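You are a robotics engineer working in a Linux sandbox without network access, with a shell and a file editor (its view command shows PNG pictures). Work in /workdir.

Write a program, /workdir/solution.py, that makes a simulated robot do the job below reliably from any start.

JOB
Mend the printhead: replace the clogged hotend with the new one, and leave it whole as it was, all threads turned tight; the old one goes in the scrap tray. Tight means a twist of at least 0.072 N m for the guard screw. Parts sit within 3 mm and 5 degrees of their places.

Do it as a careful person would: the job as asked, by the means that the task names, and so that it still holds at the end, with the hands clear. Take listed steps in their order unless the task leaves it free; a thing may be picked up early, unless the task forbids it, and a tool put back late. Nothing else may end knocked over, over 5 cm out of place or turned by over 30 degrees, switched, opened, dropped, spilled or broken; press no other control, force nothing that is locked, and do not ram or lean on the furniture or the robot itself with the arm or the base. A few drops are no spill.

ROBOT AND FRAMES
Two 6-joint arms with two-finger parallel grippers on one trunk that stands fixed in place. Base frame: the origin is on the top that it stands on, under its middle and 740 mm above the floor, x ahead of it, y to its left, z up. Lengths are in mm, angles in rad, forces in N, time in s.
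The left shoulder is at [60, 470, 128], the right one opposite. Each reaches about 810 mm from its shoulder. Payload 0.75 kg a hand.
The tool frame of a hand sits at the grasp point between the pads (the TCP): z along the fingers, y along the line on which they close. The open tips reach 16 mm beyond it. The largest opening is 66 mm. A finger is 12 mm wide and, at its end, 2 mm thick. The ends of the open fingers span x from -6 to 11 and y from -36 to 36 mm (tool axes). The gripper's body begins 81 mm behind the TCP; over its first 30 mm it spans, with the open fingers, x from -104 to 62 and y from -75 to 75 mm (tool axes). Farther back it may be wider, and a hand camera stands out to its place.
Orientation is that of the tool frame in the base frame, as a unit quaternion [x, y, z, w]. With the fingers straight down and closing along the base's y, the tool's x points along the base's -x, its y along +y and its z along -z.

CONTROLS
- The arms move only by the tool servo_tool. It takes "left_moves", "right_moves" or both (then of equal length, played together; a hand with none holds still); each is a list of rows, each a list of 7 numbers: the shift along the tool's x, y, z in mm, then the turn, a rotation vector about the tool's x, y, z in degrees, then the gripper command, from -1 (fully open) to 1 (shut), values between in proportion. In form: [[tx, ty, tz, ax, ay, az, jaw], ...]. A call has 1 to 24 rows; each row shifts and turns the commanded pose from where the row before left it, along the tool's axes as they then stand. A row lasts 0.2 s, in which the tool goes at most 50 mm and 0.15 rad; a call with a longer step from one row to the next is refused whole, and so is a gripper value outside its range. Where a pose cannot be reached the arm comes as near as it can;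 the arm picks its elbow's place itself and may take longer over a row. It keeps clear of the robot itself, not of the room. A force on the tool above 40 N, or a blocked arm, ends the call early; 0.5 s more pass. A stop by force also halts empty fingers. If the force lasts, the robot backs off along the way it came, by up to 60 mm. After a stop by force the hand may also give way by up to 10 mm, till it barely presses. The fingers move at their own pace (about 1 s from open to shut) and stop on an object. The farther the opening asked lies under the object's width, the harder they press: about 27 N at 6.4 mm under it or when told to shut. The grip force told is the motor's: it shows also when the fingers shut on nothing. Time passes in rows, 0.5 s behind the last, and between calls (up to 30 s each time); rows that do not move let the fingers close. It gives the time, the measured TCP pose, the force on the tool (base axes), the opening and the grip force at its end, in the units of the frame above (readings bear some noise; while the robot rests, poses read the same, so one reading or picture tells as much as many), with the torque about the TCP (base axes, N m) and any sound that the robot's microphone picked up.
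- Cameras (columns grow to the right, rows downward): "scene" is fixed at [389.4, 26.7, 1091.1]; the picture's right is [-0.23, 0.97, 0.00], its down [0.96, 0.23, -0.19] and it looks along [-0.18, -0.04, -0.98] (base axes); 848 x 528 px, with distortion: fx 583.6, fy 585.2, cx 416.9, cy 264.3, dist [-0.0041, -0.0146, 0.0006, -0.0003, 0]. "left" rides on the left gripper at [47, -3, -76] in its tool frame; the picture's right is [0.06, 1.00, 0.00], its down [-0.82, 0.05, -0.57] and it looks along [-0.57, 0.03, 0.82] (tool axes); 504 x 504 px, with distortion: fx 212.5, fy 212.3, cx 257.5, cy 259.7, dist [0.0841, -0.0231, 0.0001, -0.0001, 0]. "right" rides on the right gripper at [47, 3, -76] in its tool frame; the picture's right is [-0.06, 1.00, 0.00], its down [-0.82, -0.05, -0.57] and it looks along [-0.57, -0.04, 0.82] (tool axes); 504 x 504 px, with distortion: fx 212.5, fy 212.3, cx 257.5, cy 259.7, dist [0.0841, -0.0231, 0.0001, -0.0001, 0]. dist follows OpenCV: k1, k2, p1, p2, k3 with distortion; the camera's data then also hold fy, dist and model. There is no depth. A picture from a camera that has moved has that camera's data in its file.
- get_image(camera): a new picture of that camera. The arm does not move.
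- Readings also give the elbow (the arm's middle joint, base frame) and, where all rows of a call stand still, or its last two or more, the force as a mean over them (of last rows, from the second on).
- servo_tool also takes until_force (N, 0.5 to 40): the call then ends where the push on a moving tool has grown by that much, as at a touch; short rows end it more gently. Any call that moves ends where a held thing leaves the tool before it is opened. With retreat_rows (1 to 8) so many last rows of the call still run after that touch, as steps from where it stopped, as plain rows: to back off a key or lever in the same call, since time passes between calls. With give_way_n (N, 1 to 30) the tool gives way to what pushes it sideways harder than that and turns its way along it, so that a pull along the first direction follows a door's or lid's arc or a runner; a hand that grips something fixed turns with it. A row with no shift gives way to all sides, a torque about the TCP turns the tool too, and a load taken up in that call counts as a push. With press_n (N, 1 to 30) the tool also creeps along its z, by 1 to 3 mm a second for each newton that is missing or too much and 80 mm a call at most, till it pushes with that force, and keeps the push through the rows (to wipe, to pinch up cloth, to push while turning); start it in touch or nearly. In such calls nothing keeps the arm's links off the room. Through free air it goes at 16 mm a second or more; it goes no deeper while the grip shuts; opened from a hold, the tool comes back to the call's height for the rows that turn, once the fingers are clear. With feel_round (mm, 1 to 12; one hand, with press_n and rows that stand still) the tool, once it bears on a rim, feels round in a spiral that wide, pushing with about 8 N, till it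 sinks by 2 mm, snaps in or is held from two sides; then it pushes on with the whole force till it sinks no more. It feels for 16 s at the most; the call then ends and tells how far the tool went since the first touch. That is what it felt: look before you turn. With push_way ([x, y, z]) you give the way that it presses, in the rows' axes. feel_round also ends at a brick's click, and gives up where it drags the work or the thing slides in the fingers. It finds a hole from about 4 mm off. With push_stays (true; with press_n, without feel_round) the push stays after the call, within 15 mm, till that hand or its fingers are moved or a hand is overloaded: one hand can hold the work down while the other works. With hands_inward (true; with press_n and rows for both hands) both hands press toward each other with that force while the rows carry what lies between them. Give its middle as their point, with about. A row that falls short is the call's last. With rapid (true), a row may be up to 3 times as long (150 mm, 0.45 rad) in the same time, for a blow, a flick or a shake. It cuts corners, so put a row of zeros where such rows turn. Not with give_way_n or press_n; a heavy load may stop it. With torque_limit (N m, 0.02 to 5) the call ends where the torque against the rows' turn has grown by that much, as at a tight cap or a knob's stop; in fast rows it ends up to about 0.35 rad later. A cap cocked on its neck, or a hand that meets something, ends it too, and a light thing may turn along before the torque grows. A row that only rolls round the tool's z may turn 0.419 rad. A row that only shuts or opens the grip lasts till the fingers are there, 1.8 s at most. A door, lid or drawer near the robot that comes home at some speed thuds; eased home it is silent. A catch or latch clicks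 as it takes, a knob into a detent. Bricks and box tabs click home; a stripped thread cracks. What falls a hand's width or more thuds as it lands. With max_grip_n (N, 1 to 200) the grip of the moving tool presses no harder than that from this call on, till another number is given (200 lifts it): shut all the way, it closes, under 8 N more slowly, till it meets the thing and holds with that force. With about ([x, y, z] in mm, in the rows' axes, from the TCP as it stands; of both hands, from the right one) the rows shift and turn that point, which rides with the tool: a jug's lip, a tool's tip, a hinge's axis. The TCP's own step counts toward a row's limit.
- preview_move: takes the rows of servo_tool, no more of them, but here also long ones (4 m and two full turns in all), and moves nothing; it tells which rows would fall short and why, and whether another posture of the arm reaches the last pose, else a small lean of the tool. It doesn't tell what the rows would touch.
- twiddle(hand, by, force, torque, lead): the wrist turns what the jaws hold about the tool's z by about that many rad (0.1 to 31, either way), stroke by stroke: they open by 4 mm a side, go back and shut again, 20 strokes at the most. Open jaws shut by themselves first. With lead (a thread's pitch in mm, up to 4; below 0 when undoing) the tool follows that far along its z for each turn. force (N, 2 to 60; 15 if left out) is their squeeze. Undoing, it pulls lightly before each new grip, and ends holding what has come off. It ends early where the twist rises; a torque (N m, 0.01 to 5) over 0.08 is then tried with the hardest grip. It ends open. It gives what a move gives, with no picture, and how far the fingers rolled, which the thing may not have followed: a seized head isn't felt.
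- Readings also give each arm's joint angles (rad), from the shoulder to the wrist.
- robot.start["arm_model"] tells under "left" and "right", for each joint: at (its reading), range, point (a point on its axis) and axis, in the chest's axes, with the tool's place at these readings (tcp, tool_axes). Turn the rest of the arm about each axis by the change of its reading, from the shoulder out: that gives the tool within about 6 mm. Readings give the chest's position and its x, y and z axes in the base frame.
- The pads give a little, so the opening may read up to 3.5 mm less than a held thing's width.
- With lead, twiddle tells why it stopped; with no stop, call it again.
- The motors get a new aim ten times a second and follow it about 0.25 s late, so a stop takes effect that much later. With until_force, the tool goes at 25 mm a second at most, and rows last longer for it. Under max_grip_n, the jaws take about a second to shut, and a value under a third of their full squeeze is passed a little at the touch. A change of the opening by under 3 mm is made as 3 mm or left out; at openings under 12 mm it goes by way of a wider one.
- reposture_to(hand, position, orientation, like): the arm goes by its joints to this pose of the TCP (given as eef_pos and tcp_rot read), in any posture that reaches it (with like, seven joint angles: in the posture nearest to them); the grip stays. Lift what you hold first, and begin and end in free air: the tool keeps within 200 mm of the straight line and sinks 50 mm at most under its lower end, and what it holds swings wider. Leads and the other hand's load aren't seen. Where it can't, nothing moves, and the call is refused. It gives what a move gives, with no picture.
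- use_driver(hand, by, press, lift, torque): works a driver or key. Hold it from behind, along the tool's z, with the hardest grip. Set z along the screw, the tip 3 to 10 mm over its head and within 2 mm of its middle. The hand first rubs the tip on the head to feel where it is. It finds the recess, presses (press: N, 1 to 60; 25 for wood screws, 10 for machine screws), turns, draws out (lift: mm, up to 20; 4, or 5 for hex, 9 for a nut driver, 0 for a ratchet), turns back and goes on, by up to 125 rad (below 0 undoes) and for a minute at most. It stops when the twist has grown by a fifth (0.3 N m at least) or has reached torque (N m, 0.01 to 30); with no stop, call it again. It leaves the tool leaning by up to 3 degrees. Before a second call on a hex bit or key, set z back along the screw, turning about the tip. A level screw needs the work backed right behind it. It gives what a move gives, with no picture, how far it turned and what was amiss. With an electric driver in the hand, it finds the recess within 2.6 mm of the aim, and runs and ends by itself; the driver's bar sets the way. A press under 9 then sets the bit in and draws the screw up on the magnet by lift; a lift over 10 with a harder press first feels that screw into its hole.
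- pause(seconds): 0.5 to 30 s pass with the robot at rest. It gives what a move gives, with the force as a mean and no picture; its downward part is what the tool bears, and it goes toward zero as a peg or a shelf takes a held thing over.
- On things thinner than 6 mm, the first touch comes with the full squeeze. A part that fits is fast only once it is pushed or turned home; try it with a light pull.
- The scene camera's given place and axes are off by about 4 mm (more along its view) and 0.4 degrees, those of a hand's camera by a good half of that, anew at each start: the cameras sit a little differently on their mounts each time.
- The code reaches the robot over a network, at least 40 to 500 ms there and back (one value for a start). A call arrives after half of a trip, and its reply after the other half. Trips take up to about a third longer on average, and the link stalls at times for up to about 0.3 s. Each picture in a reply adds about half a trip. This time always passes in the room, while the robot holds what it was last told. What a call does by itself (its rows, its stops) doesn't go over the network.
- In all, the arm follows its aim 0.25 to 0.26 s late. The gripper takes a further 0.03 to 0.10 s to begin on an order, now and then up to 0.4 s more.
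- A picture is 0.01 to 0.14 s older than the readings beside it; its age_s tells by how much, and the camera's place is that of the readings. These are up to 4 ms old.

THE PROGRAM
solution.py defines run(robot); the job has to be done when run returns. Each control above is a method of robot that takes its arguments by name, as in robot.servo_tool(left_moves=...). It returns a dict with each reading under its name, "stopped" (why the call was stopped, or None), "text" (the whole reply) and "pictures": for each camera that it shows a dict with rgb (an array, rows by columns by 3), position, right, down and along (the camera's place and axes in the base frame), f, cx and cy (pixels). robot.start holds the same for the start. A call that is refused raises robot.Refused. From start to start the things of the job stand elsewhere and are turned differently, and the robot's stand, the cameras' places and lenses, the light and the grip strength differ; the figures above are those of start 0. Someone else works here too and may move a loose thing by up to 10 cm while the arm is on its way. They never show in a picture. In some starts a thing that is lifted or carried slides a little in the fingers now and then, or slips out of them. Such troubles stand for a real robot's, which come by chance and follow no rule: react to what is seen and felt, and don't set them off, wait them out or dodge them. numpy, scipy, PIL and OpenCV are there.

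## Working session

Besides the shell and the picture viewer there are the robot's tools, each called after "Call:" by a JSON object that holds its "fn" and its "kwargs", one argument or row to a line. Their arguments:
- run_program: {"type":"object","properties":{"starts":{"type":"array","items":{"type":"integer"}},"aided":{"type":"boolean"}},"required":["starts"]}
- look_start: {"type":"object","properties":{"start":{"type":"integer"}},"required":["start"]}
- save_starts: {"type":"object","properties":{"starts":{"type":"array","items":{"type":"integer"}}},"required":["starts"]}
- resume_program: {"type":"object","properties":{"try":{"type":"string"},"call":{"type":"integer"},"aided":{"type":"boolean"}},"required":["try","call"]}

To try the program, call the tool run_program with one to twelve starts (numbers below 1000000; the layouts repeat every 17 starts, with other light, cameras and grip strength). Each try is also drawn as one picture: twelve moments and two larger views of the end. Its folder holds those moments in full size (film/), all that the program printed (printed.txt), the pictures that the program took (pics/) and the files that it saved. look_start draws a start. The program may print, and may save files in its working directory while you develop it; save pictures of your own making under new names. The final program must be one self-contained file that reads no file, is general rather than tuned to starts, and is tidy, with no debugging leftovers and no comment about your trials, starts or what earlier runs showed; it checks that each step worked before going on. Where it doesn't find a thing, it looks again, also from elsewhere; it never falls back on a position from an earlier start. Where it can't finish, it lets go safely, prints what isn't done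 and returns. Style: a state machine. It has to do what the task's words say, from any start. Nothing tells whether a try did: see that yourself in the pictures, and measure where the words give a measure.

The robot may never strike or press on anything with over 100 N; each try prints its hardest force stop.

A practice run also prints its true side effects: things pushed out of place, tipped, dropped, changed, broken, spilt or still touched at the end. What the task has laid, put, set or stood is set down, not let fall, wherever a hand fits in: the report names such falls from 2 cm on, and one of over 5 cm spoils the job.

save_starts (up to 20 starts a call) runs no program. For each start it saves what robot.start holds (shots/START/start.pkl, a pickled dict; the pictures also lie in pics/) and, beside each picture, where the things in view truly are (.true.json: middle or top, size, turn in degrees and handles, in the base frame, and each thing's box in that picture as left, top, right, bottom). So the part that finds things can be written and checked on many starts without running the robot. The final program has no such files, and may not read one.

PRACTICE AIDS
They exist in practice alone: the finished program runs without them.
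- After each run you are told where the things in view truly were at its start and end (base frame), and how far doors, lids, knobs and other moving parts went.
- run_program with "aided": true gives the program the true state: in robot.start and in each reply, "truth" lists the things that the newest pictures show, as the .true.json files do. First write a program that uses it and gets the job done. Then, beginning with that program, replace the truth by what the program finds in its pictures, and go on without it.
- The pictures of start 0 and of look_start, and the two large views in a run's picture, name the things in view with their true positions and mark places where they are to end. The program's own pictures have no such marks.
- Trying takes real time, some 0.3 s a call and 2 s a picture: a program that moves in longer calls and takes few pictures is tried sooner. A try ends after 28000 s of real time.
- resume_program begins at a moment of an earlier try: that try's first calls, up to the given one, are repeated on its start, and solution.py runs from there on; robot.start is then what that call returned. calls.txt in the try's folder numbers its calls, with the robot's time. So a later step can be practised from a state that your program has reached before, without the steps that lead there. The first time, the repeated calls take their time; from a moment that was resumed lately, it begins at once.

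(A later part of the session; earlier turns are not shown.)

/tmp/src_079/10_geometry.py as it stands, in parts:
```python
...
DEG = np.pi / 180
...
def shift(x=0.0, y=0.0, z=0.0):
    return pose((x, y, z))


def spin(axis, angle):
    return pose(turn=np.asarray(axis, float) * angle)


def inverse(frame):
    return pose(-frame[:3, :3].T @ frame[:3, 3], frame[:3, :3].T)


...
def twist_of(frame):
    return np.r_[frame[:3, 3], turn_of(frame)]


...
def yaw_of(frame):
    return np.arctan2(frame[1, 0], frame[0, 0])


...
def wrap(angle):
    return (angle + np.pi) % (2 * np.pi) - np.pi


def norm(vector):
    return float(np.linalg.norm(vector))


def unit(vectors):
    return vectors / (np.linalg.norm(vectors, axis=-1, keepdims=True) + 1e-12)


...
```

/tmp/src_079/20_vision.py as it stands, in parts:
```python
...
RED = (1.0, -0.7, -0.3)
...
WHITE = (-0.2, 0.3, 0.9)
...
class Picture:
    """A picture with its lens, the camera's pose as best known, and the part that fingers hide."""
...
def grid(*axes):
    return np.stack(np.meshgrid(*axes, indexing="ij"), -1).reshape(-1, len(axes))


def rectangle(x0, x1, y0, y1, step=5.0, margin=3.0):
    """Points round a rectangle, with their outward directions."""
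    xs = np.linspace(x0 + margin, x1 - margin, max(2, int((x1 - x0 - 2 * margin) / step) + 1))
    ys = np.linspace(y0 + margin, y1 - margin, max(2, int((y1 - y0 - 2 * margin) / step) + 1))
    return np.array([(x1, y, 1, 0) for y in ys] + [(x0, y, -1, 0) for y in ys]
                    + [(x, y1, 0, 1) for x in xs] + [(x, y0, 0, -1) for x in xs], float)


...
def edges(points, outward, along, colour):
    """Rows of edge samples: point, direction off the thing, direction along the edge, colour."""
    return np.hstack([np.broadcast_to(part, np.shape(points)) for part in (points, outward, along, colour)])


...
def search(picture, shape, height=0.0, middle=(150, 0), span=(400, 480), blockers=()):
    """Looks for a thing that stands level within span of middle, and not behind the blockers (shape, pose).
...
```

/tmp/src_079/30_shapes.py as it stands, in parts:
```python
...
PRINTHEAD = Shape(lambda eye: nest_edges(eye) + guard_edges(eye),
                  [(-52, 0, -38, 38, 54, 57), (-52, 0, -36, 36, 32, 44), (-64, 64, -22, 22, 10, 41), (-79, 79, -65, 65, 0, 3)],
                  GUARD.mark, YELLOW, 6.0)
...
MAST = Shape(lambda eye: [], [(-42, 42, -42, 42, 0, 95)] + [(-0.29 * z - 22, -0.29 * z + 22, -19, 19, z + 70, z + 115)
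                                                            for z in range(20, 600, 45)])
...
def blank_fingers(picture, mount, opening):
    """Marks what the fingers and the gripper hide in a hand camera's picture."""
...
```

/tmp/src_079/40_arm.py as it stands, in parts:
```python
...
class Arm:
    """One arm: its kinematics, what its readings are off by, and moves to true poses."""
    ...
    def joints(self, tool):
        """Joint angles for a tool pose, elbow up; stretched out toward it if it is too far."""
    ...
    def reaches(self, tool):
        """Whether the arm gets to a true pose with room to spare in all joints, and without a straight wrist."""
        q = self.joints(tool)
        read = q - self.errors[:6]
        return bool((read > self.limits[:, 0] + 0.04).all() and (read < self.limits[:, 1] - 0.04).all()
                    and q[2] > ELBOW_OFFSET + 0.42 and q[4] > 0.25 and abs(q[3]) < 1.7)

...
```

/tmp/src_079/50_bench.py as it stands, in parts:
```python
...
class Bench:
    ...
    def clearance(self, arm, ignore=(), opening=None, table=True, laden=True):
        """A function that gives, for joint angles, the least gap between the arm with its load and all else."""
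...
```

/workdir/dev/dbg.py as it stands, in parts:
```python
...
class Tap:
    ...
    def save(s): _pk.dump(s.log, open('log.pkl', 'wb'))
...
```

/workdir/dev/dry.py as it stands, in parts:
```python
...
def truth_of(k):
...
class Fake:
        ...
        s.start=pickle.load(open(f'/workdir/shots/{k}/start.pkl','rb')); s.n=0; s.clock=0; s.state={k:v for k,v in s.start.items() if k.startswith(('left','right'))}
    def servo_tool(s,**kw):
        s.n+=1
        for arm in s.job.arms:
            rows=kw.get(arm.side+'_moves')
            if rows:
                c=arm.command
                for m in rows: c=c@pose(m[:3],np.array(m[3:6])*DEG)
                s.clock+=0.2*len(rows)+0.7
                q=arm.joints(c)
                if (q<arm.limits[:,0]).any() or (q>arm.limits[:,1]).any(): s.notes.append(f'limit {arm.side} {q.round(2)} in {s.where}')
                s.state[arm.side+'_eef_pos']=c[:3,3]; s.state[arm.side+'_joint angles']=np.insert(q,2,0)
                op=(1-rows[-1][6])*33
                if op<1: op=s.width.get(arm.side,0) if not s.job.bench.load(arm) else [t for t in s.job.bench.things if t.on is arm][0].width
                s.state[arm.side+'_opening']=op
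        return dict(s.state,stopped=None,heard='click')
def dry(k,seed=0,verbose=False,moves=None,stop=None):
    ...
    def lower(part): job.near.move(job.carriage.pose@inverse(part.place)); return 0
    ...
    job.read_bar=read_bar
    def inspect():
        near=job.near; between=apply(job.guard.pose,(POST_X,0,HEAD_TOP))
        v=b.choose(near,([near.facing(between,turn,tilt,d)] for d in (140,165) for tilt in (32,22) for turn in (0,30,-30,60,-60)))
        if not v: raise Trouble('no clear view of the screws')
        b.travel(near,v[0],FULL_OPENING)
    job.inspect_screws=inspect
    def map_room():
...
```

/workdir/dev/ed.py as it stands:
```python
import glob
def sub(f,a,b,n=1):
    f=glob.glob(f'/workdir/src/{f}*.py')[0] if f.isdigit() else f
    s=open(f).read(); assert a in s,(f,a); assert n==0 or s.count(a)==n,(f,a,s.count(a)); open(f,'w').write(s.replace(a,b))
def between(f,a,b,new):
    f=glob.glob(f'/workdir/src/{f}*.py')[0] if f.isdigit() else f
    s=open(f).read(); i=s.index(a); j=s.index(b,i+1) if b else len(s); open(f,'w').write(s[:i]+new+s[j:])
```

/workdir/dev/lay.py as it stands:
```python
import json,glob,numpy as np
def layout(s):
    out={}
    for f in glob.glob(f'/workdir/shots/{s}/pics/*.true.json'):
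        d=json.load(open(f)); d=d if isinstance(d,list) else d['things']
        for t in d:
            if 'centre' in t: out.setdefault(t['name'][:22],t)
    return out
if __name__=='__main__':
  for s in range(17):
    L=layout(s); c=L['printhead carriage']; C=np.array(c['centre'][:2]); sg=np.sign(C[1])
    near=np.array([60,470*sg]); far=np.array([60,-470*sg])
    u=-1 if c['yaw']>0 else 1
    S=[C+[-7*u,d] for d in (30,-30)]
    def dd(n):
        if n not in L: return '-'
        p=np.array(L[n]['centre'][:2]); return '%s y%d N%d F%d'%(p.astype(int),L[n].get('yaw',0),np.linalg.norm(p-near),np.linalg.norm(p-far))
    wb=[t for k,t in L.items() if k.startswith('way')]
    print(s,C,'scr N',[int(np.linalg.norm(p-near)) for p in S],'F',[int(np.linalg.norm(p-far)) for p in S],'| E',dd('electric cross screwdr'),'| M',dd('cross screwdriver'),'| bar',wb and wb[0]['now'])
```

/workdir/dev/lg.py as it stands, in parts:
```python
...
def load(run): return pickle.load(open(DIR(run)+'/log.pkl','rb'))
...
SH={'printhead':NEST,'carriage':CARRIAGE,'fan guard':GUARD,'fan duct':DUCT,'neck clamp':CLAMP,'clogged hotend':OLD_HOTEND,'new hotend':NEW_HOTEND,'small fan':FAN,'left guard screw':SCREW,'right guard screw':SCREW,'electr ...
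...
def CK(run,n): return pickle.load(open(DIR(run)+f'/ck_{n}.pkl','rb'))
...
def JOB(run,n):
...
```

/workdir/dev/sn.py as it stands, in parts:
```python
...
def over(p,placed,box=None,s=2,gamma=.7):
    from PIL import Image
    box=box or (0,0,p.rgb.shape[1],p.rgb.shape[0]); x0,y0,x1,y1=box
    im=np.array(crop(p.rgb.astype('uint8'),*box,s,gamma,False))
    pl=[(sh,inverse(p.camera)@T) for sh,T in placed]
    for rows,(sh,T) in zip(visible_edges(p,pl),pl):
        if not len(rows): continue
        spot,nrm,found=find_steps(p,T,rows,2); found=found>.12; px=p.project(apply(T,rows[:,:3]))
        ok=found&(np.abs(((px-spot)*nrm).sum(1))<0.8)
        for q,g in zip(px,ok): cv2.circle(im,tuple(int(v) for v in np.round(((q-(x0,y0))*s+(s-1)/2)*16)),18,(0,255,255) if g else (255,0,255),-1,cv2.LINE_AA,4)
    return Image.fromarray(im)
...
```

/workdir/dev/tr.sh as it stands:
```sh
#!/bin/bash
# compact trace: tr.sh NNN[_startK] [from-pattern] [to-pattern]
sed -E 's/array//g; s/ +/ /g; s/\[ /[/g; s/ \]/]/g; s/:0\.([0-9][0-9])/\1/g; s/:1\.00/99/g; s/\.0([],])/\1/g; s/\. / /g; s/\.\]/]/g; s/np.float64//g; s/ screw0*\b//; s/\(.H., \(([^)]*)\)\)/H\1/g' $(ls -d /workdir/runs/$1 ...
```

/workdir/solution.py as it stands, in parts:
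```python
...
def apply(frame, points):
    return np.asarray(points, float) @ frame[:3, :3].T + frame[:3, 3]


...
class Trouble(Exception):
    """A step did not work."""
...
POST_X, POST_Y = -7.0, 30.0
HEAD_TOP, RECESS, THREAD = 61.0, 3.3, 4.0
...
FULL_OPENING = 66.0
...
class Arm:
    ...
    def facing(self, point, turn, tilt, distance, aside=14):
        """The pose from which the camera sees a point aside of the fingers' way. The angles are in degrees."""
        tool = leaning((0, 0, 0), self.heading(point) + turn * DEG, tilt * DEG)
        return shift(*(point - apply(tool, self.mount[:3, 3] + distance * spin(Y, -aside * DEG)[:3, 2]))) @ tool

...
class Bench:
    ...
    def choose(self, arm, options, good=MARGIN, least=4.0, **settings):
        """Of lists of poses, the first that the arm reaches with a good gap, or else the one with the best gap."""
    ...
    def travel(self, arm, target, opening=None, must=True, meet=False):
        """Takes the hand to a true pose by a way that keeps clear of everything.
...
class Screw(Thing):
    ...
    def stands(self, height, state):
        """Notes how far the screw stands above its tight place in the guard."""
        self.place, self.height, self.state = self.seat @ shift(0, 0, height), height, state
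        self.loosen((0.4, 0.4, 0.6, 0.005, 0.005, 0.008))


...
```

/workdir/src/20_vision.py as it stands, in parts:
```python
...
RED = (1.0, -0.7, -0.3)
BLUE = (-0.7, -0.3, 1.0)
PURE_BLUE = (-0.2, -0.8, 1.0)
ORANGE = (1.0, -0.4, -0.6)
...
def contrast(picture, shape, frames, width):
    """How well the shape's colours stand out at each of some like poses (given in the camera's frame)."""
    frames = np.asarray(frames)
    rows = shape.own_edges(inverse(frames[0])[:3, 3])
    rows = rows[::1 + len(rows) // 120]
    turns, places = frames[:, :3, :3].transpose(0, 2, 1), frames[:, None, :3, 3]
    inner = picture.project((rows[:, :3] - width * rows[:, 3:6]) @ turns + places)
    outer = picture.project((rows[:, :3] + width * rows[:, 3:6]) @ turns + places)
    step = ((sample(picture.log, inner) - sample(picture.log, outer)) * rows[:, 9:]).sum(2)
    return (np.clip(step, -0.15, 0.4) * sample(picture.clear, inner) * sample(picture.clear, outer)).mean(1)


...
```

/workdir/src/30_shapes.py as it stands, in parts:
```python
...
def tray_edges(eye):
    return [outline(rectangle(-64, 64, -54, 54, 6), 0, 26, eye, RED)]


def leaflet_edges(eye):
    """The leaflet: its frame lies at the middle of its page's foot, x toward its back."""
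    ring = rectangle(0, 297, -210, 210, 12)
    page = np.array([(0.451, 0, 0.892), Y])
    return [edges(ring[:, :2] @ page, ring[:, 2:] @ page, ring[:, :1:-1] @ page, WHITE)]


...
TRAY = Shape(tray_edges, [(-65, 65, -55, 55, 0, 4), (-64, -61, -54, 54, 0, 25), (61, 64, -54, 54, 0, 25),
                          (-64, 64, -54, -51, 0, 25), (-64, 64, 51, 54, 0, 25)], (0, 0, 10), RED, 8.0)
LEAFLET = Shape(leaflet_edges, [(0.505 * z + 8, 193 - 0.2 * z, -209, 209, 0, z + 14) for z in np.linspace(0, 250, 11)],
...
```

```bash
cd /workdir; cat src/*.py > solution.py; python3 -m py_compile solution.py; python3 - <<'E'
import sys; sys.path.insert(0,'dev')
from ed import *
sub('/workdir/dev/dry.py',"    def servo_tool(s,**kw):","""    def pause(s,**kw): return dict(s.state,stopped=None)
    def reposture_to(s,**kw): return dict(s.state,stopped=None)
    def servo_tool(s,**kw):""")
sub('/workdir/dev/dry.py',"""    def inspect():
        near=job.near; between=apply(job.guard.pose,(POST_X,0,HEAD_TOP))
        v=b.choose(near,([near.facing(between,turn,tilt,d)] for d in (140,165) for tilt in (32,22) for turn in (0,30,-30,60,-60)))
        if not v: raise Trouble('no clear view of the screws')
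        b.travel(near,v[0],FULL_OPENING)
    job.inspect_screws=inspect""","""    def inspect(f=job.inspect_guard):
        states=[s.state for s in job.screws]; f()
        for s,st in zip(job.screws,states): s.stands(0 if st=='tight' else THREAD,st)
    job.inspect_guard=inspect
    job.land_guard=lambda:lower(job.guard)""")
E
cat dev/sn.py | head -20; PYTHONPATH=$PYTHONPATH:/workdir/dev timeout 550 python3 dev/dry.py "[10]" "[0,1,2]"
```

```text
import pickle,sys,glob
sys.path.insert(0,'/workdir/dev')
for f in sorted(glob.glob('/workdir/src/*.py')): exec(open(f).read())
from crop import crop,sheet
np.set_printoptions(suppress=True,linewidth=200,precision=2)
def snapload(f):
    d=pickle.load(open(f,'rb')); p=Picture.__new__(Picture); p.rgb=d['rgb'].astype(np.float32); p.log=np.log(cv2.GaussianBlur(p.rgb,(0,0),0.8)+8)
    p.camera=d['cam']; p.focal=d['focal']; p.centre=d['centre']; p.dist=d['dist']; p.clear=d['clear'].astype(np.float32); p.tool=d['tool']; p.read=d['read']; p.truth=d['truth']; return p
def on_plane(p,px,F,axis,val):
    """pixel -> point in frame F on the plane coordinate[axis]=val"""
    o=apply(inverse(F),p.camera[:3,3]); r=p.rays(px)@F[:3,:3]
    return o+r*((val-o[axis])/r[:,axis:axis+1])
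def rectify(p,F,axis,val,a0,a1,b0,b1,s=5,gamma=.7,tick=10):
    """orthophoto of the plane axis=val in frame F; other two axes span a0..a1 (right), b0..b1 (up)"""
    from PIL import Image,ImageDraw
    A=np.arange(a0,a1,1/s)+.5/s; B=np.arange(b1,b0,-1/s)-.5/s; g=np.zeros((len(B),len(A),3)); o=[k for k in range(3) if k!=axis]
    g[...,o[0]]=A[None]; g[...,o[1]]=B[:,None]; g[...,axis]=val
    px=p.pixels(apply(F,g)).astype(np.float32); im=cv2.remap(p.rgb,px[...,0],px[...,1],cv2.INTER_CUBIC)
    im=Image.fromarray((255*(np.clip(im,0,255)/255)**gamma).astype('uint8')); d=ImageDraw.Draw(im)
    for x in range(int(np.ceil(a0/tick))*tick,int(a1),tick):
10 0 ok 262 493s 8cpu ho:clo
10 1 ok 262 503s 8cpu ho:clo
10 2 ok 262 494s 7cpu ho:clo
```

```bash
cd /workdir; dev/tr.sh 079_start27 | grep -E "##|===" | cut -c1-150 | tail -32; cat dev/lay.py | head -40
```

```text
=== take_driver call 94 t=138
[104] ## Trouble: the near camera does not show the driver
=== recover call 104 t=152
=== unscrew call 113 t=164
=== take_driver call 113 t=164
=== stow_driver call 247 t=339
[247] ## Trouble: the right hand has no clear way
=== recover call 247 t=339
=== unscrew call 255 t=347
=== stow_driver call 255 t=347
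[255] ## Trouble: the right hand has no clear way
=== recover call 255 t=347
=== unscrew call 263 t=354
=== stow_driver call 263 t=354
[263] ## Trouble: the right hand has no clear way
=== recover call 263 t=354
=== unscrew call 271 t=361
=== stow_driver call 271 t=361
[271] ## Trouble: the right hand has no clear way
=== recover call 271 t=361
=== stow_driver call 280 t=371
[280] ## Trouble: the right hand has no clear way
=== recover call 280 t=371
=== stow_driver call 288 t=376
[288] ## Trouble: the right hand has no clear way
=== recover call 288 t=376
=== stow_driver call 296 t=384
[296] ## Trouble: the right hand has no clear way
=== recover call 296 t=384
[305] ## Not done: unscrew, guard_off, duct_off, clamp_off, old_out, scrap, fetch_new, new_in, clamp_on, duct_on, guard_on, tighten, finish
=== end call 305 t=393
[305] ## t 393.4 calls 305
import json,glob,numpy as np
def layout(s):
    out={}
    for f in glob.glob(f'/workdir/shots/{s}/pics/*.true.json'):
        d=json.load(open(f)); d=d if isinstance(d,list) else d['things']
        for t in d:
            if 'centre' in t: out.setdefault(t['name'][:22],t)
    return out
if __name__=='__main__':
  for s in range(17):
    L=layout(s); c=L['printhead carriage']; C=np.array(c['centre'][:2]); sg=np.sign(C[1])
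    near=np.array([60,470*sg]); far=np.array([60,-470*sg])
    u=-1 if c['yaw']>0 else 1
    S=[C+[-7*u,d] for d in (30,-30)]
    def dd(n):
        if n not in L: return '-'
        p=np.array(L[n]['centre'][:2]); return '%s y%d N%d F%d'%(p.astype(int),L[n].get('yaw',0),np.linalg.norm(p-near),np.linalg.norm(p-far))
    wb=[t for k,t in L.items() if k.startswith('way')]
    print(s,C,'scr N',[int(np.linalg.norm(p-near)) for p in S],'F',[int(np.linalg.norm(p-far)) for p in S],'| E',dd('electric cross screwdr'),'| M',dd('cross screwdriver'),'| bar',wb and wb[0]['now'])
```

```bash
cd /workdir; cat > /tmp/a.py <<'E'
from lg import *
job=JOB('079_start27',247); d=CK('079_start27',247); job.__dict__.update(d['job'])
b,far,driver,block=job.bench,job.far,job.driver,job.block
print(job.driver_yaw/DEG, twist_of(inverse(driver.place)), )
def aim(height, x=0, y=0): return block.pose @ spin(Z, job.driver_yaw) @ shift(x, y, height) @ inverse(driver.place)
gap=b.clearance(far)
for p in [aim(96,x,y) for y in (-62,-45,0) for x in (22,-22,0)]+[aim(6)]:
    print(far.reaches(p), far.joints(p).round(2), round(gap(far.joints(p))))
print(gap(far.joints(far.pose)), far.limits.T, far.errors[:6])
E
PYTHONPATH=$PYTHONPATH:/workdir/dev python3 /tmp/a.py
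```

```text
89.42775097400954 [  0.03  -2.22 148.49  -1.83   1.81   0.66]
False [ 0.87  0.6   0.79  0.24  2.43 -2.79] 37
False [ 0.78  0.55  0.87  0.15  2.41 -2.92] 36
False [ 0.82  0.57  0.83  0.2   2.42 -2.85] 36
False [ 0.87  0.51  0.93  0.23  2.37 -2.8 ] 28
False [ 0.79  0.47  1.    0.15  2.36 -2.92] 27
False [ 0.83  0.49  0.97  0.19  2.36 -2.86] 27
False [ 0.9   0.33  1.22  0.23  2.26 -2.8 ] 26
False [ 0.8   0.29  1.28  0.15  2.26 -2.92] 26
False [ 0.85  0.31  1.26  0.19  2.26 -2.86] 26
True [ 0.85  0.35  1.5   0.16  1.98 -2.92] -31
89.3162012498522 [[-3.05 -1.82  0.03 -3.05 -1.83 -3.05]
 [ 3.05  1.22  3.11  3.05  2.2   3.05]] [-0.    0.01 -0.   -0.01  0.03  0.06]
```

```bash
cd /workdir; for s in 17 19 23 24 25; do echo "--- $s"; dev/tr.sh 079_start$s | grep -E "##|!!" | grep -v "click" | cut -c1-200; done
```

```text
--- 17
[712] ## Done: the new hotend is in, the guard screws are tight, and the clogged hotend lies in the scrap tray.
[712] ## t 1148.3 calls 712
--- 19
[428] !! None stopped in row 2 (left hand): it sank and bears again, or is held from two sides; the commanded pose is now the measured one
[432] !! None stopped in row 2 (left hand): it sank and bears again, or is held from two sides; the commanded pose is now the measured one
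[469] !! None stopped in row 2 (left hand): it sank and bears again, or is held from two sides; the commanded pose is now the measured one
[473] !! None stopped in row 2 (left hand): it sank and bears again, or is held from two sides; the commanded pose is now the measured one
[785] ## Done: the new hotend is in, the guard screws are tight, and the clogged hotend lies in the scrap tray.
[785] ## t 1150.7 calls 785
--- 23
[210] !! None stopped in row 5 (left hand): the held thing left the tool; the commanded pose is now the measured one
[211] ## Trouble: stopped in row 5 (left hand): the held thing left the tool; the commanded pose is now the measured one
[329] ## Trouble: the right hand out of reach, approached as far as the arm can
[509] !! None stopped in row 2 (left hand): it sank and bears again, or is held from two sides; the commanded pose is now the measured one
[816] ## Done: the new hotend is in, the guard screws are tight, and the clogged hotend lies in the scrap tray.
[816] ## t 1338.4 calls 816
--- 24
[400] ## Trouble: the clogged hotend is not where it was
[418] ## Trouble: the clogged hotend is gone from under the hand
[530] !! None stopped in row 2 (left hand): it sank and bears again, or is held from two sides; the commanded pose is now the measured one
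[571] !! None stopped in row 2 (left hand): it sank and bears again, or is held from two sides; the commanded pose is now the measured one
[871] ## Done: the new hotend is in, the guard screws are tight, and the clogged hotend lies in the scrap tray.
[871] ## t 1360.3 calls 871
--- 25
[497] !! None stopped in row 2 (left hand): it sank and bears again, or is held from two sides; the commanded pose is now the measured one
[534] !! None stopped in row 2 (left hand): it sank and bears again, or is held from two sides; the commanded pose is now the measured one
[653] ## Trouble: stopped in row 1 (left hand): the held thing left the tool; the commanded pose is now the measured one
[772] ## Trouble: stopped in row 1 (left hand): the held thing left the tool; the commanded pose is now the measured one
[840] ## Done: the new hotend is in, the guard screws are tight, and the clogged hotend lies in the scrap tray.
[840] ## t 1225.4 calls 840
```

```bash
cd /workdir; dev/tr.sh 079_start23 '^\[19[0-9]\]' '^\[24[0-9]\]' | cut -c1-210; echo; dev/tr.sh 079_start23 '^\[31[0-9]\]' '^\[34[0-9]\]' | cut -c1-210
```

```text
[194] obs l [-0.3 -0.4 0.2 0.2 0 -0] print81 carri78 hoten67 clamp40 duct92 fan99 guard88 est[74 210.1 3.4] true[89 210 3] y-89.3/-90.0 t0.3/0 H[-48.2, 140.3, 7]
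=== duct_off call 194 t=317
[194] t=317 > remove fan duct
[194] t=317 > take left fan duct 
[197] obs l [0.2 0.5 0.2 -0 -0.1 0] print91 carri89 hoten67 clamp03 duct81 fan99
[200] obs l [0.4 0.2 -0.1 0.1 -0.2 0] print87 carri86 hoten11 clamp00 duct84 fan99 est[98.3 69.9 29.4] true[112 70 29] y-89.2/-90.0 t0.1/0 H[-26.1, -0 , 44.4]
[203] t=331 > draw_off fan duct
[209] obs l [-0 -0.3 0.1 -0 -0.2 0.1] print86 carri94 hoten00 clamp38 duct98 fan99 est[97.5 69.6 48.6] true[111 69 48] y-89.4/-90.0 t2.2/2 H[-26 , -0 , 63.9]
[210] !! None stopped in row 5 (left hand): the held thing left the tool; the commanded pose is now the measured one
[211] ## Trouble: stopped in row 5 (left hand): the held thing left the tool; the commanded pose is now the measured one
=== recover call 211 t=344
[213] t=347 > back_off left
[214] t=348 > back_off right
[215] t=349 > look_round 
[222] spot tool block (([138., -243]), -3) est[139.7 -200 37.3] true[150 -202 35] y-92.8/-94.0 t0.2/0
[222] spot electric driver (([138., -243]), -2) est[137.9 -242.7 8.4] true[147 -245 6] y-92.4/None t0.8/[0, 0.02, 1]
[222] spot scrap tray (([7., -274]), -90) est[7.1 -273.8 13] true[18 -275 13] y-179.6/-90.0 t0.0/0
[222] spot fan guard (([100., 211]), 1) est[74 210.1 3.4] true[89 210 3] y-89.3/-90.0 t0.3/0
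[222] spot fan duct (([113., 62]), 0) est[87.2 61.9 19] true[106 69 36] y-90.1/-92.0 t0.0/18
[222] spot new hotend (([223., -85]), -47) est[201.2 -62 11] true[216 -60 11] y-137.1/-126.0 t0.0/0
=== duct_off call 222 t=357
[222] t=357 > remove fan duct
[222] t=357 > take left fan duct 
[225] obs l [0.4 -0 -0.2 -0.1 0 -0] print87 carri81 hoten00 clamp91 duct98 fan99
[228] obs l [-0.3 0 0.1 -0 -0.2 -0.1] print90 carri71 hoten00 clamp88 duct97 fan99 est[91.8 69.4 35.9] true[106 69 36] y-91.0/-92.0 t18.1/18 H[-37.2, -0.7, 50.2]
[232] t=378 > draw_off fan duct
[238] obs l [0 0.1 0.2 -0 -0 -0] print96 carri81 hoten00 clamp50 duct98 fan99 est[91.3 69.6 55.9] true[105 69 56] y-90.8/-92.0 t17.4/17 H[-37.1, -0.3, 70.6]
[241] obs l [0.4 0.2 -0.2 -0 0.1 -0.1] print99 carri83 hoten78 clamp44 duct94 fan99 est[90.8 69.9 94] true[105 69 93] y-90.9/-92.0 t17.3/17 H[-38.3, -1 , 108.3]

[313] obs l [-0 0.3 0.2 0.1 -0 -0] print78 carri67 hoten77 est[93.2 70.8 37.1] true[107 70 37] y-87.8/-90.0 t2.1/1 H[-28.3, 0.4, 43.2]
 -> draw_off True
[314] t=501 > hand_over clogged hotend left right 
[314] t=501 > free_spot left clogged hotend 
[314] t=501 > lay left clogged hotend 
[319] t=518 > let_go left clogged hotend 
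[324] obs l - hoten93 est[-89.3 122.2 10.1] true[-75 124 11] y135.1/134.0 t0.0/0 H[-215.3, 51.8, 15.1]
=== scrap call 324 t=523
[325] t=529 > pick_up right clogged hotend
[325] t=529 > take right clogged hotend 
[329] ## Trouble: the right hand out of reach, approached as far as the arm can
=== recover call 329 t=547
[331] t=549 > back_off left
[332] t=551 > back_off right
[333] t=552 > look_round 
[342] spot tool block (([138., -243]), -3) est[139.7 -200 37.3] true[150 -202 35] y-92.8/-94.0 t0.2/0
```

```bash
cd /workdir; dev/tr.sh 079_start24 '=== old_out' '^\[44[0-9]\]' | cut -c1-190; echo; dev/tr.sh 079_start25 '^\[64[0-9]\]' '^\[66[0-9]\]' | cut -c1-190;  dev/tr.sh 079_start25 '^\[76[0-9]\]' '^\[78[0-9]\]' | cut -c1-190
```

```text
=== old_out call 351 t=561
[351] t=561 > map_room
[358] t=568 > remove clogged hotend 
[358] t=568 > take left clogged hotend 
[361] obs l [-0.4 0.2 0.3 -0 -0.1 -0] print91 carri89 hoten30
[364] obs l [0.1 -0.2 -0.2 0.1 -0 0] print92 carri87 hoten14 est[163.1 73.1 22.9] true[156 70 23] y-89.6/-90.0 t0.1/0 H[-28.8, -0.2, 27.9]
[370] t=587 > draw_off clogged hotend
[373] obs l [-0.2 0.4 0 -0 0.2 0] print93 carri96 hoten62 est[162.2 74.5 21.6] true[156 70 24] y-91.5/-91.0 t2.1/0 H[-29.4, 1.4, 27.1]
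[376] obs l [-0.1 -0.2 0.3 0 0 0] print97 carri99 hoten46 est[162.1 73.5 23.6] true[156 69 26] y-90.8/-90.0 t2.2/0 H[-29.6, 0.4, 29]
[379] obs l [0.1 0.1 0.1 0 0 -0.1] print96 carri99 hoten51 est[161.8 74.2 26.2] true[156 70 29] y-91.4/-91.0 t2.0/1 H[-29.9, 1 , 31.6]
[382] obs l [-0 -0.2 0.1 -0 0 0] print93 carri95 hoten51 est[161.6 75.7 27.7] true[156 72 30] y-91.0/-90.0 t1.9/1 H[-30.1, 2.5, 33]
[385] obs l [-0 0 -0.3 -0.1 0.2 0.1] print94 carri91 hoten54 est[161.2 74.6 30.9] true[155 71 33] y-91.2/-90.0 t2.3/1 H[-30.3, 1 , 36.3]
 -> draw_off True
[386] t=605 > hand_over clogged hotend left right 
[386] t=605 > free_spot left clogged hotend 
[386] t=605 > lay left clogged hotend 
[391] t=618 > let_go left clogged hotend 
[396] obs l - hoten55 est[226.5 -46.6 6.5] true[218 -50 11] y45.9/44.0 t0.3/0 H[29 , -118.5, 11.5]
[396] spot clogged hotend False 
=== scrap call 396 t=624
[397] t=630 > pick_up right clogged hotend
[397] t=630 > take right clogged hotend 
[400] obs r - hoten00 est[226.5 -46.6 6.5] true[306 -93 11] y45.9/47.0 t0.3/3 H[29 , -118.5, 11.5]
[400] spot clogged hotend False 
[400] ## Trouble: the clogged hotend is not where it was
=== recover call 400 t=635
[402] t=638 > back_off left
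[403] t=640 > back_off right
[404] t=641 > look_round 
[411] spot tool block (([335., -300]), 12) est[325.9 -258.1 36.9] true[316 -262 35] y-77.6/-78.0 t0.1/0
[411] spot electric driver (([336., -299]), 10) est[335.6 -299 8.2] true[325 -304 6] y-79.8/None t0.3/[0, 0.01, 1]
[411] spot scrap tray (([37., 266]), 93) est[37.4 266.4 13] true[126 -235 13] y3.5/-115.0 t0.0/0
[411] spot fan guard (([134., 236]), 91) est[135.1 209.6 3.1] true[130 207 3] y1.0/0.0 t0.3/0
[411] spot fan duct (([133., 312]), 91) est[133.7 285.9 18.7] true[129 283 19] y1.0/0.0 t0.3/0
[411] spot neck clamp (([231., 245]), 46) est[226.1 239.9 4.8] true[221 235 5] y-44.2/-45.0 t0.0/0
[411] spot new hotend (([89., -60]), 149) est[116.5 -77 11] true[111 -82 11] y58.7/61.0 t0.0/0
[411] spot clogged hotend (([296., -67]), 138) est[319.3 -88.2 11] true[306 -93 11] y47.7/47.0 t0.0/3
=== scrap call 411 t=648
[412] t=655 > pick_up right clogged hotend
[412] t=655 > take right clogged hotend 
[415] obs r [0.4 -1.6 -0 0.4 0.2 0.2] print71 carri75 hoten61 est[318.5 -89.5 10.6] true[306 -93 11] y48.2/47.0 t0.1/3 H[118.2, -163 , 15.6]
[415] spot clogged hotend False 
[418] obs r [-0.4 0.1 0.1 -0 0 -0] print66 carri00 hoten39 est[318.5 -89.5 10.6] true[306 -93 11] y48.2/47.0 t0.1/3 H[118.2, -163 , 15.6]
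[418] ## Trouble: the clogged hotend is gone from under the hand
=== recover call 418 t=664
[420] t=666 > back_off left
[421] t=667 > back_off right
[423] t=670 > look_round 
[430] spot tool block (([335., -300]), 12) est[325.9 -258.1 36.9] true[316 -262 35] y-77.6/-78.0 t0.1/0
[430] spot electric driver (([336., -299]), 10) est[335.6 -299 8.2] true[325 -304 6] y-79.8/None t0.3/[0, 0.01, 1]
[430] spot scrap tray False 
[430] spot fan guard (([134., 236]), 91) est[135.1 209.6 3.1] true[130 207 3] y1.0/0.0 t0.3/0
[430] spot fan duct (([133., 312]), 91) est[133.7 285.9 18.7] true[129 283 19] y1.0/0.0 t0.3/0
[430] spot neck clamp (([231., 245]), 46) est[226.1 239.9 4.8] true[221 235 5] y-44.2/-45.0 t0.0/0
[430] spot new hotend (([92., -61]), 148) est[119.6 -78.3 11] true[111 -82 11] y58.0/61.0 t0.0/0
[430] spot clogged hotend (([295., -68]), 138) est[318.5 -89.5 10.6] true[306 -93 11] y48.2/47.0 t0.1/3
[431] spot scrap tray (([138., -232]), 66) est[138.1 -231.6 13] true[126 -235 13] y-23.7/-115.0 t0.0/0
=== scrap call 431 t=678
[432] t=684 > pick_up right clogged hotend
[432] t=684 > take right clogged hotend 
[435] obs r [1.3 0 -0.3 0 -0.2 -0] print58 carri63 hoten75 est[317.2 -89.2 7.7] true[306 -93 11] y48.3/47.0 t0.2/3 H[116.7, -162.7, 12.6]
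[438] obs r [0.8 0 0.1 -0.1 -0.1 -0.1] print71 carri41 hoten60 est[316.6 -88.7 7.3] true[306 -93 11] y48.4/47.0 t0.3/3 H[116 , -162.3, 12.2]
[445] t=704 > place_in_tray

[643] obs r - drive77 est[165.6 27.7 160.9] true[165 29 160] y-89.2/None t15.7/[0.01, -0.26, 0.96]
[646] obs l - drive81 est[165.6 30.9 162.3] true[165 30 161] y-92.2/None t15.7/[0.01, -0.27, 0.96]
[649] obs l - drive86 est[166.4 31.3 162.2] true[165 31 162] y-90.5/None t15.9/[0.01, -0.27, 0.96]
[652] !! click stopped in row 1 (left hand): the held thing left the tool; the commanded pose is now the measured one
[653] ## Trouble: stopped in row 1 (left hand): the held thing left the tool; the commanded pose is now the measured one
=== recover call 653 t=939
[655] t=941 > back_off left
[658] t=945 > back_off right
[658] t=945 > look_round 
[663] spot tool block (([168., -214]), 14) est[158.2 -172.3 35.3] true[158 -171 35] y-76.3/-76.0 t0.1/0
[762] obs r - drive84 est[159.4 25.9 148.8] true[158 27 148] y-89.1/None t11.5/[0.02, -0.19, 0.98]
[765] obs l - drive83 est[158.6 25.7 148.1] true[157 27 148] y-88.9/None t11.0/[0.02, -0.19, 0.98]
[768] obs l - drive77 est[158.4 27 148.3] true[157 27 148] y-89.0/None t11.6/[0.02, -0.2, 0.98]
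[771] !! click stopped in row 1 (left hand): the held thing left the tool; the commanded pose is now the measured one
[772] ## Trouble: stopped in row 1 (left hand): the held thing left the tool; the commanded pose is now the measured one
=== recover call 772 t=1121
[774] t=1123 > back_off left
[777] t=1127 > back_off right
[777] t=1127 > look_round 
[782] spot tool block (([168., -214]), 14) est[158.2 -172.3 35.3] true[158 -171 35] y-76.3/-76.0 t0.1/0
```

```bash
cd /workdir; for s in 17 19 23 24 25 27; do echo "--- $s"; dev/tr.sh 079_start$s | grep -E "spot (scrap|new|leaf)" | head -7 | cut -c1-110; done; ls runs/079_start24/pics | head -20
```

```text
--- 17
[12] spot leaflet (([-84., -111]), -180) 
[12] spot scrap tray (([214., 172]), 91) est[214.4 172 13] true[232 175 13] y0.8/90.0 t0.0/0
[12] spot new hotend (([101., -50]), -100) est[106.3 -18.7 11] true[114 -13 11] y169.8/167.0 t0.0/0
[45] spot scrap tray (([236., 174]), 89) est[235.6 173.6 13] true[232 175 13] y-1.0/90.0 t0.0/0
[45] spot new hotend (([108., -43]), -102) est[114.5 -11.6 11] true[114 -13 11] y168.4/167.0 t0.0/0
[321] spot new hotend (([108., -44]), -103) est[115.1 -12.7 11] true[114 -13 11] y166.9/167.0 t0.0/0
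[331] spot new hotend (([104., -43]), -106) est[113.2 -12.6 11] true[114 -13 11] y163.9/167.0 t0.0/0
--- 19
[12] spot leaflet (([394., 77]), 7) 
[12] spot scrap tray (([77., -284]), 91) est[77 -284.1 13] true[68 -275 13] y0.8/-90.0 t0.0/0
[12] spot new hotend (([77., -153]), -40) est[52.1 -132.5 11] true[41 -123 11] y-129.9/-133.0 t0.0/0
[48] spot scrap tray (([69., -274]), 91) est[69 -273.9 13] true[68 -275 13] y1.1/-90.0 t0.0/0
[48] spot new hotend (([62., -147]), -44) est[38.9 -124.5 11] true[41 -123 11] y-134.2/-133.0 t0.0/0
[782] spot scrap tray (([73., -275]), 91) est[73.1 -274.7 9.7] true[68 -274 13] y0.5/-90.0 t0.4/0
--- 23
[12] spot leaflet (([325., -3]), 13) 
[12] spot scrap tray (([19., -274]), -90) est[19.4 -274.2 13] true[18 -275 13] y-180.0/-90.0 t0.0/0
[12] spot new hotend (([242., -78]), -36) est[216.4 -59.1 11] true[216 -60 11] y-125.8/-126.0 t0.0/0
[47] spot scrap tray (([7., -277]), -91) est[6.7 -276.5 13] true[18 -275 13] y179.4/-90.0 t0.0/0
[47] spot new hotend (([227., -86]), -43) est[203.8 -64.3 11] true[216 -60 11] y-133.0/-126.0 t0.0/0
[222] spot scrap tray (([7., -274]), -90) est[7.1 -273.8 13] true[18 -275 13] y-179.6/-90.0 t0.0/0
[222] spot new hotend (([223., -85]), -47) est[201.2 -62 11] true[216 -60 11] y-137.1/-126.0 t0.0/0
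--- 24
[12] spot leaflet (([330., 106]), 5) 
[12] spot scrap tray (([0., 215]), 92) est[0 214.6 13] true[126 -235 13] y1.8/-115.0 t0.0/0
[12] spot new hotend (([90., -78]), 150) est[118.1 -94.2 11] true[111 -82 11] y60.1/61.0 t0.0/0
[48] spot scrap tray (([13., 198]), 92) est[13.1 197.7 13] true[126 -235 13] y2.4/-115.0 t0.0/0
[48] spot new hotend (([85., -66]), 155) est[114.2 -78.9 11] true[111 -82 11] y65.2/61.0 t0.0/0
[411] spot scrap tray (([37., 266]), 93) est[37.4 266.4 13] true[126 -235 13] y3.5/-115.0 t0.0/0
[411] spot new hotend (([89., -60]), 149) est[116.5 -77 11] true[111 -82 11] y58.7/61.0 t0.0/0
--- 25
[12] spot leaflet (([602., 223]), -174) 
[12] spot scrap tray (([15., -219]), -90) est[14.9 -218.9 13] true[18 -225 13] y-179.5/-90.0 t0.0/0
[12] spot new hotend (([196., 17]), 135) est[218.7 -5.3 11] true[220 -10 11] y45.0/38.0 t0.0/0
[48] spot scrap tray (([14., -225]), -90) est[13.6 -224.9 13] true[18 -225 13] y179.5/-90.0 t0.0/0
[48] spot new hotend (([206., 16]), 123) est[223.5 -10.8 11] true[220 -10 11] y33.0/38.0 t0.0/0
[663] spot scrap tray False 
[782] spot scrap tray False 
--- 27
[12] spot leaflet (([370., 25]), 5) 
[12] spot scrap tray (([22., -310]), 83) est[22.2 -310.2 13] true[68 -275 13] y-6.6/-90.0 t0.0/0
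[12] spot new hotend (([308., -40]), -10) est[277 -34.4 11] true[274 -41 11] y-100.4/-100.0 t0.0/0
[48] spot scrap tray (([66., -274]), 90) est[65.9 -273.7 13] true[68 -275 13] y0.5/-90.0 t0.0/0
[48] spot new hotend (([111., 55]), -103) est[118.9 86.5 11] true[274 -41 11] y166.5/-100.0 t0.0/0
[94] spot scrap tray (([70., -275]), 91) est[70.3 -275.1 13] true[68 -275 13] y0.8/-90.0 t0.0/0
[94] spot new hotend (([302., -49]), -18) est[271.6 -39.1 11] true[274 -41 11] y-108.4/-100.0 t0.0/0
000_left.json
000_left.png
000_right.json
000_right.png
000_scene.json
000_scene.png
009_scene.json
009_scene.png
010_scene.json
010_scene.png
012_left.json
012_left.png
014_right.json
014_right.png
018_left.json
018_left.png
021_left.json
021_left.png
025_left.json
025_left.png
```

```bash
cd /workdir; python3 - <<'E'
from PIL import Image
ims=[]
for s in (24,25):
    d=f'runs/079_start{s}/pics/'
    import glob
    fs=sorted(glob.glob(d+'*.png'))[4:7]; print(fs)
    row=Image.new('RGB',(848+1008,528))
    x=0
    for f in fs:
        im=Image.open(f).convert('RGB'); row.paste(im,(x,0)); x+=im.width
    ims.append(row)
o=Image.new('RGB',(1856,1056)); o.paste(ims[0],(0,0)); o.paste(ims[1],(0,528)); o.save('/tmp/v.png')
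E
```

```text
['runs/079_start24/pics/010_scene.png', 'runs/079_start24/pics/012_left.png', 'runs/079_start24/pics/014_right.png']
['runs/079_start25/pics/010_scene.png', 'runs/079_start25/pics/012_left.png', 'runs/079_start25/pics/014_right.png']
```

View /tmp/v.png

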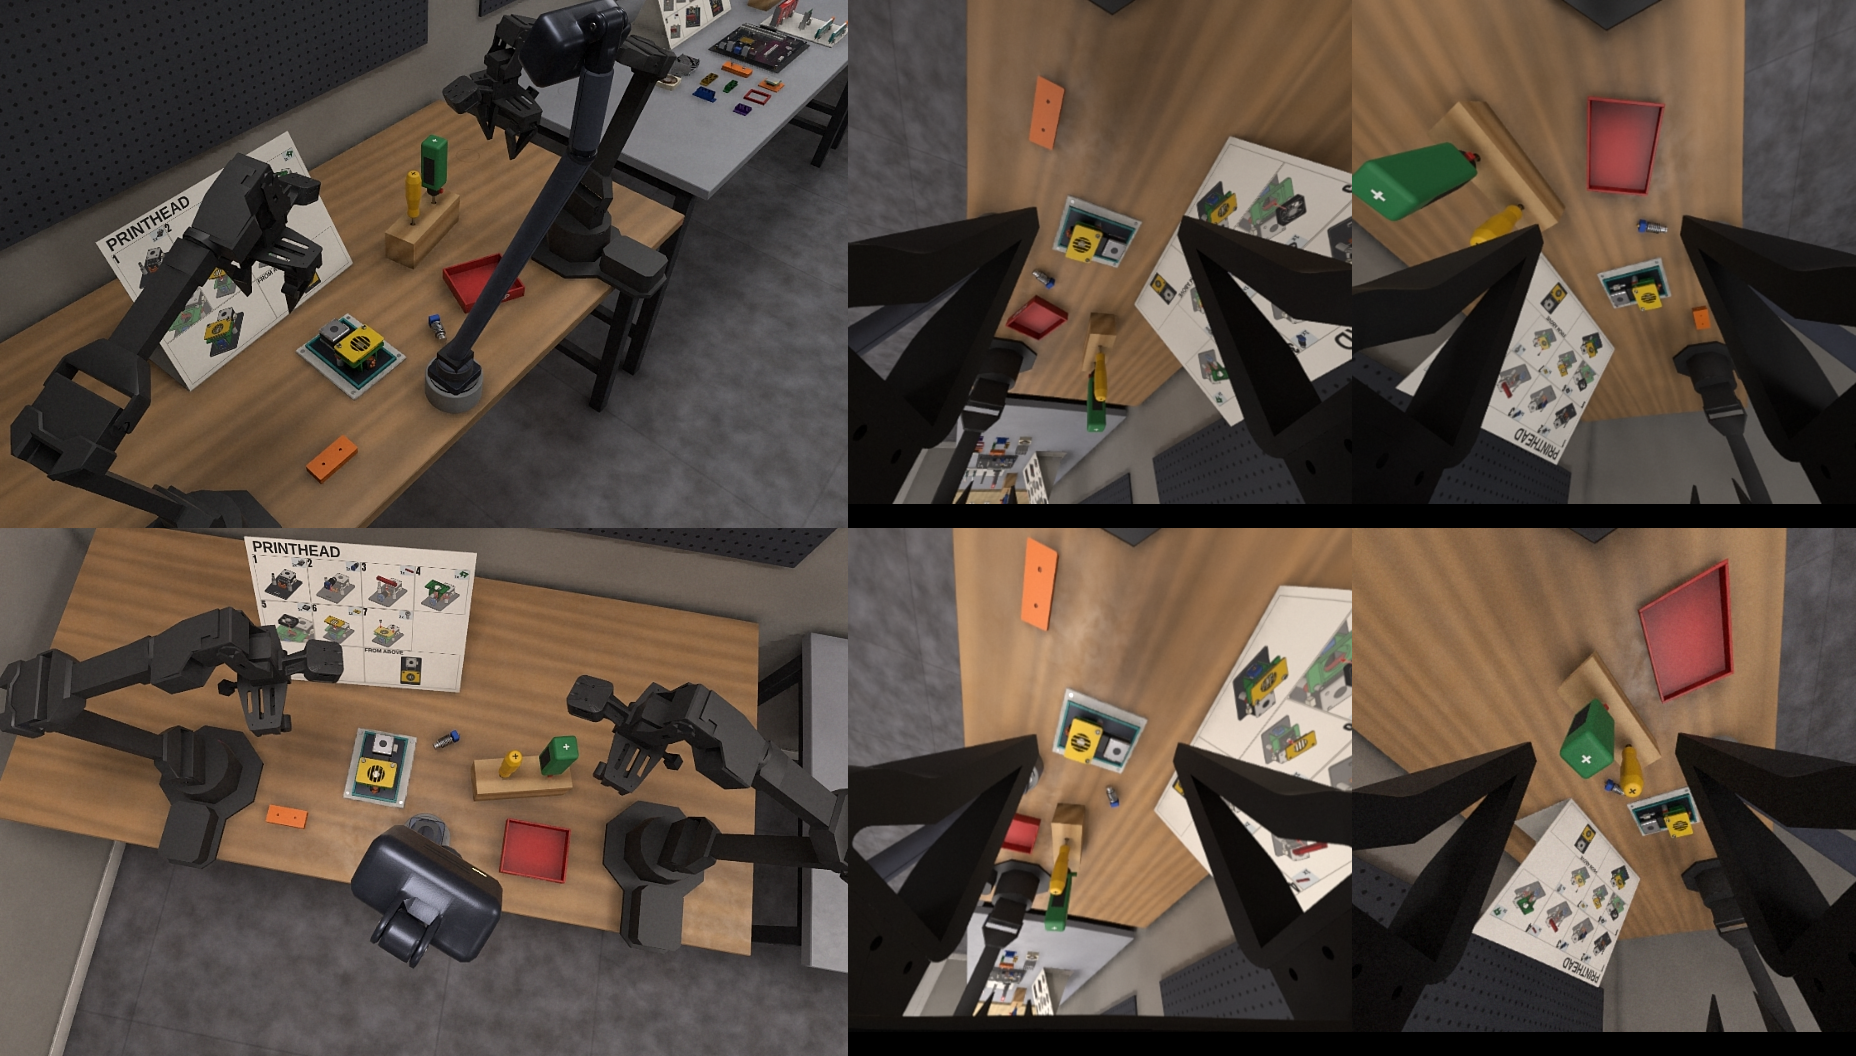

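```bash
cd /workdir; python3 - <<'E'
import sys; sys.path.insert(0,'dev')
from ed import *
sub('20',"""    rows = rows[::1 + len(rows) // 120]
""","""    if not len(rows):
        return np.zeros(len(frames))
    rows = rows[::1 + len(rows) // 120]
""")
sub('30',"""    return [edges(ring[:, :2] @ page, ring[:, 2:] @ page, ring[:, :1:-1] @ page, WHITE)]""","""    in_front = unit(eye) @ np.cross(*page) > 0.2
    return [edges(ring[:, :2] @ page, ring[:, 2:] @ page, ring[:, :1:-1] @ page, WHITE)] if in_front else []""")
sub('30',"(0, 0, 10), RED, 8.0)","(0, 0, 10), RED, 8.0,\n             [(point, RED, 0.3) for point in grid((-40, 0, 40), (-30, 30), [4])])")
E
cat > dev/sv.py <<'E'
"""offline survey test on the pictures of past runs"""
from lg import *
import json,time
from PIL import Image
from dry import truth_of
def pic(f):
    d=json.load(open(f[:-3]+'json')); d['rgb']=np.array(Image.open(f)); return Picture(d)
runs=sorted(sum((glob.glob(f'/workdir/runs/{r}*') for r in sys.argv[1].split(',')),[]))
for run in runs:
    fs=sorted(glob.glob(run+'/pics/*.png'))[3:]
    try: k=next(i for i,f in enumerate(fs) if 'left' in f)
    except StopIteration: continue
    if k==0: continue
    ps=[pic(f) for f in fs[k-1:k+2]]; s=int(run.split('start')[-1]); TR=truth_of(s%17)
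    st=pickle.load(open(run+'/start.pkl','rb'))
    for p,side in zip(ps[1:],('left','right')):
        class R: start=st
        a=Arm(R,side); blank_fingers(p,a.mount,66)
    for name in sys.argv[2].split(','):
        name=[n for n in SH if name in n][0]; out=[]
        for p in ps:
            rest={'new hotend':-12,'electric driver':6}.get(name,0)
            f=search(p,SH[name],rest,blockers=[(MAST,np.eye(4)),(PRINTHEAD,TR['printhead'])])
            out.append('-' if not f else '%.2f d%d y%d'%(f[0][0],norm(apply(f[0][1],SH[name].mark)-apply(TR[name],SH[name].mark)),wrap(yaw_of(f[0][1])-yaw_of(TR[name]))/DEG))
        print(run[-11:],name[:8],' | '.join(out),flush=True)
E
PYTHONPATH=$PYTHONPATH:/workdir/dev timeout 570 python3 dev/sv.py 079,067 leaflet,tray,new,block
```

```text
/067_start1 leaflet 0.77 d28 y-1 | 0.15 d150 y-71 | 0.83 d15 y1
/067_start1 scrap tr 0.97 d18 y89 | 0.28 d51 y89 | 0.12 d62 y1
/067_start1 new hote 0.67 d17 y-37 | 0.65 d63 y7 | 0.61 d13 y11
/067_start1 tool blo 0.66 d25 y0 | 0.69 d45 y2 | 0.41 d275 y-166
067_start11 leaflet 0.96 d10 y0 | 0.88 d15 y1 | 0.75 d47 y0
067_start11 scrap tr 0.95 d8 y-90 | 1.00 d11 y91 | 0.05 d71 y-1
067_start11 new hote 0.65 d7 y-1 | 0.71 d4 y0 | 0.75 d38 y-2
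067_start11 tool blo 0.56 d5 y0 | 0.75 d11 y1 | 0.61 d26 y-2
/067_start4 leaflet 0.86 d7 y0 | 0.35 d38 y-132 | 0.90 d12 y0
/067_start4 scrap tr 0.42 d84 y-16 | 0.74 d91 y168 | 0.43 d84 y163
/067_start4 new hote 0.64 d16 y2 | 0.67 d43 y9 | 0.64 d16 y2
/067_start4 tool blo 0.55 d20 y0 | 0.58 d42 y3 | 0.56 d20 y0
/067_start5 leaflet 0.93 d15 y0 | 0.74 d25 y2 | 0.70 d51 y-1
/067_start5 scrap tr 0.74 d11 y90 | 0.84 d36 y94 | 0.11 d30 y-1
/067_start5 new hote 0.65 d12 y-1 | 0.81 d31 y2 | 0.76 d24 y5
/067_start5 tool blo 0.63 d13 y0 | 0.79 d21 y0 | 0.73 d15 y-1
079_start17 leaflet 0.79 d12 y0 | 0.12 d287 y-174 | 0.35 d615 y-175
079_start17 scrap tr 0.55 d8 y-90 | 0.07 d38 y93 | 0.99 d16 y90
079_start17 new hote 0.74 d10 y2 | 0.71 d17 y3 | 0.70 d9 y1
079_start17 tool blo 0.84 d6 y0 | 0.32 d177 y-169 | 0.91 d9 y1
079_start19 leaflet 0.89 d21 y0 | 0.28 d168 y-90 | 0.66 d26 y-1
079_start19 scrap tr 0.74 d13 y90 | 0.89 d33 y91 | 0.10 d53 y-1
079_start19 new hote 0.66 d14 y3 | 0.47 d217 y125 | 0.65 d255 y-68
079_start19 tool blo 0.75 d13 y0 | 0.76 d13 y0 | 0.61 d8 y-1
079_start23 leaflet 0.89 d9 y0 | 0.83 d67 y2 | 0.89 d3 y-1
079_start23 scrap tr 0.87 d2 y-88 | 0.62 d83 y-92 | 0.97 d8 y-89
079_start23 new hote 0.73 d1 y0 | 0.64 d54 y-4 | 0.61 d201 y-58
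079_start23 tool blo 0.56 d1 y0 | 0.56 d60 y5 | 0.60 d5 y0
079_start24 leaflet 0.54 d22 y-1 | 0.40 d34 y5 | 1.00 d9 y0
079_start24 scrap tr 0.21 d11 y-90 | 0.32 d64 y-88 | 0.12 d47 y-89
079_start24 new hote 0.65 d14 y0 | 0.70 d28 y13 | 0.67 d16 y2
079_start24 tool blo 0.79 d14 y0 | 0.61 d34 y-1 | 0.69 d13 y0
079_start25 leaflet 0.75 d13 y0 | 0.68 d17 y0 | 1.00 d26 y2
079_start25 scrap tr 1.00 d6 y-89 | 0.46 d43 y87 | 0.10 d68 y-177
079_start25 new hote 0.65 d6 y6 | 0.68 d18 y0 | 0.57 d25 y-16
079_start25 tool blo 0.76 d4 y0 | 0.58 d22 y0 | 0.54 d15 y3
079_start27 leaflet 0.89 d16 y0 | 0.71 d22 y-6 | 0.79 d61 y2
079_start27 scrap tr 0.43 d5 y90 | 0.53 d52 y90 | 0.16 d53 y94
079_start27 new hote 0.78 d7 y0 | 0.72 d38 y2 | 0.56 d233 y-90
079_start27 tool blo 0.77 d7 y0 | 0.55 d40 y-4 | 0.67 d18 y3
```

```bash
cd /workdir; python3 - <<'E'
import sys; sys.path.insert(0,'dev')
from ed import *
sub('20',"BLUE = (-0.7, -0.3, 1.0)\nPURE","CRIMSON = (0.6, -1.2, 0.6)\nBLUE = (-0.7, -0.3, 1.0)\nPURE")
sub('30',"(0, 0, 10), RED, 8.0,\n             [(point, RED, 0.3) for point","(0, 0, 10), CRIMSON, 8.0,\n             [(point, CRIMSON, 0.2) for point")
sub('30',"rectangle(-64, 64, -54, 54, 6), 0, 26, eye, RED)","rectangle(-64, 64, -54, 54, 6), 0, 26, eye, CRIMSON)")
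E
PYTHONPATH=$PYTHONPATH:/workdir/dev timeout 570 python3 dev/sv.py 079,067 tray
```

```text
/067_start1 scrap tr 0.96 d18 y89 | 0.32 d52 y-88 | 0.80 d11 y-89
067_start11 scrap tr 0.93 d8 y-90 | 0.91 d11 y-88 | 0.56 d32 y87
/067_start4 scrap tr 0.60 d84 y-16 | 0.85 d91 y-11 | 0.60 d84 y163
/067_start5 scrap tr 0.60 d11 y90 | 0.81 d36 y94 | 0.36 d23 y88
079_start17 scrap tr 0.45 d7 y89 | 0.66 d16 y-88 | 0.96 d16 y90
079_start19 scrap tr 0.64 d13 y-89 | 0.88 d33 y91 | 0.81 d12 y-91
079_start23 scrap tr 0.82 d2 y-88 | 0.78 d84 y88 | 0.84 d9 y90
079_start24 scrap tr 0.54 d12 y89 | 0.83 d35 y88 | 0.87 d14 y90
079_start25 scrap tr 0.91 d6 y90 | 0.32 d37 y175 | 0.74 d18 y-86
079_start27 scrap tr 0.43 d4 y89 | 0.57 d46 y91 | 0.86 d9 y-85
```

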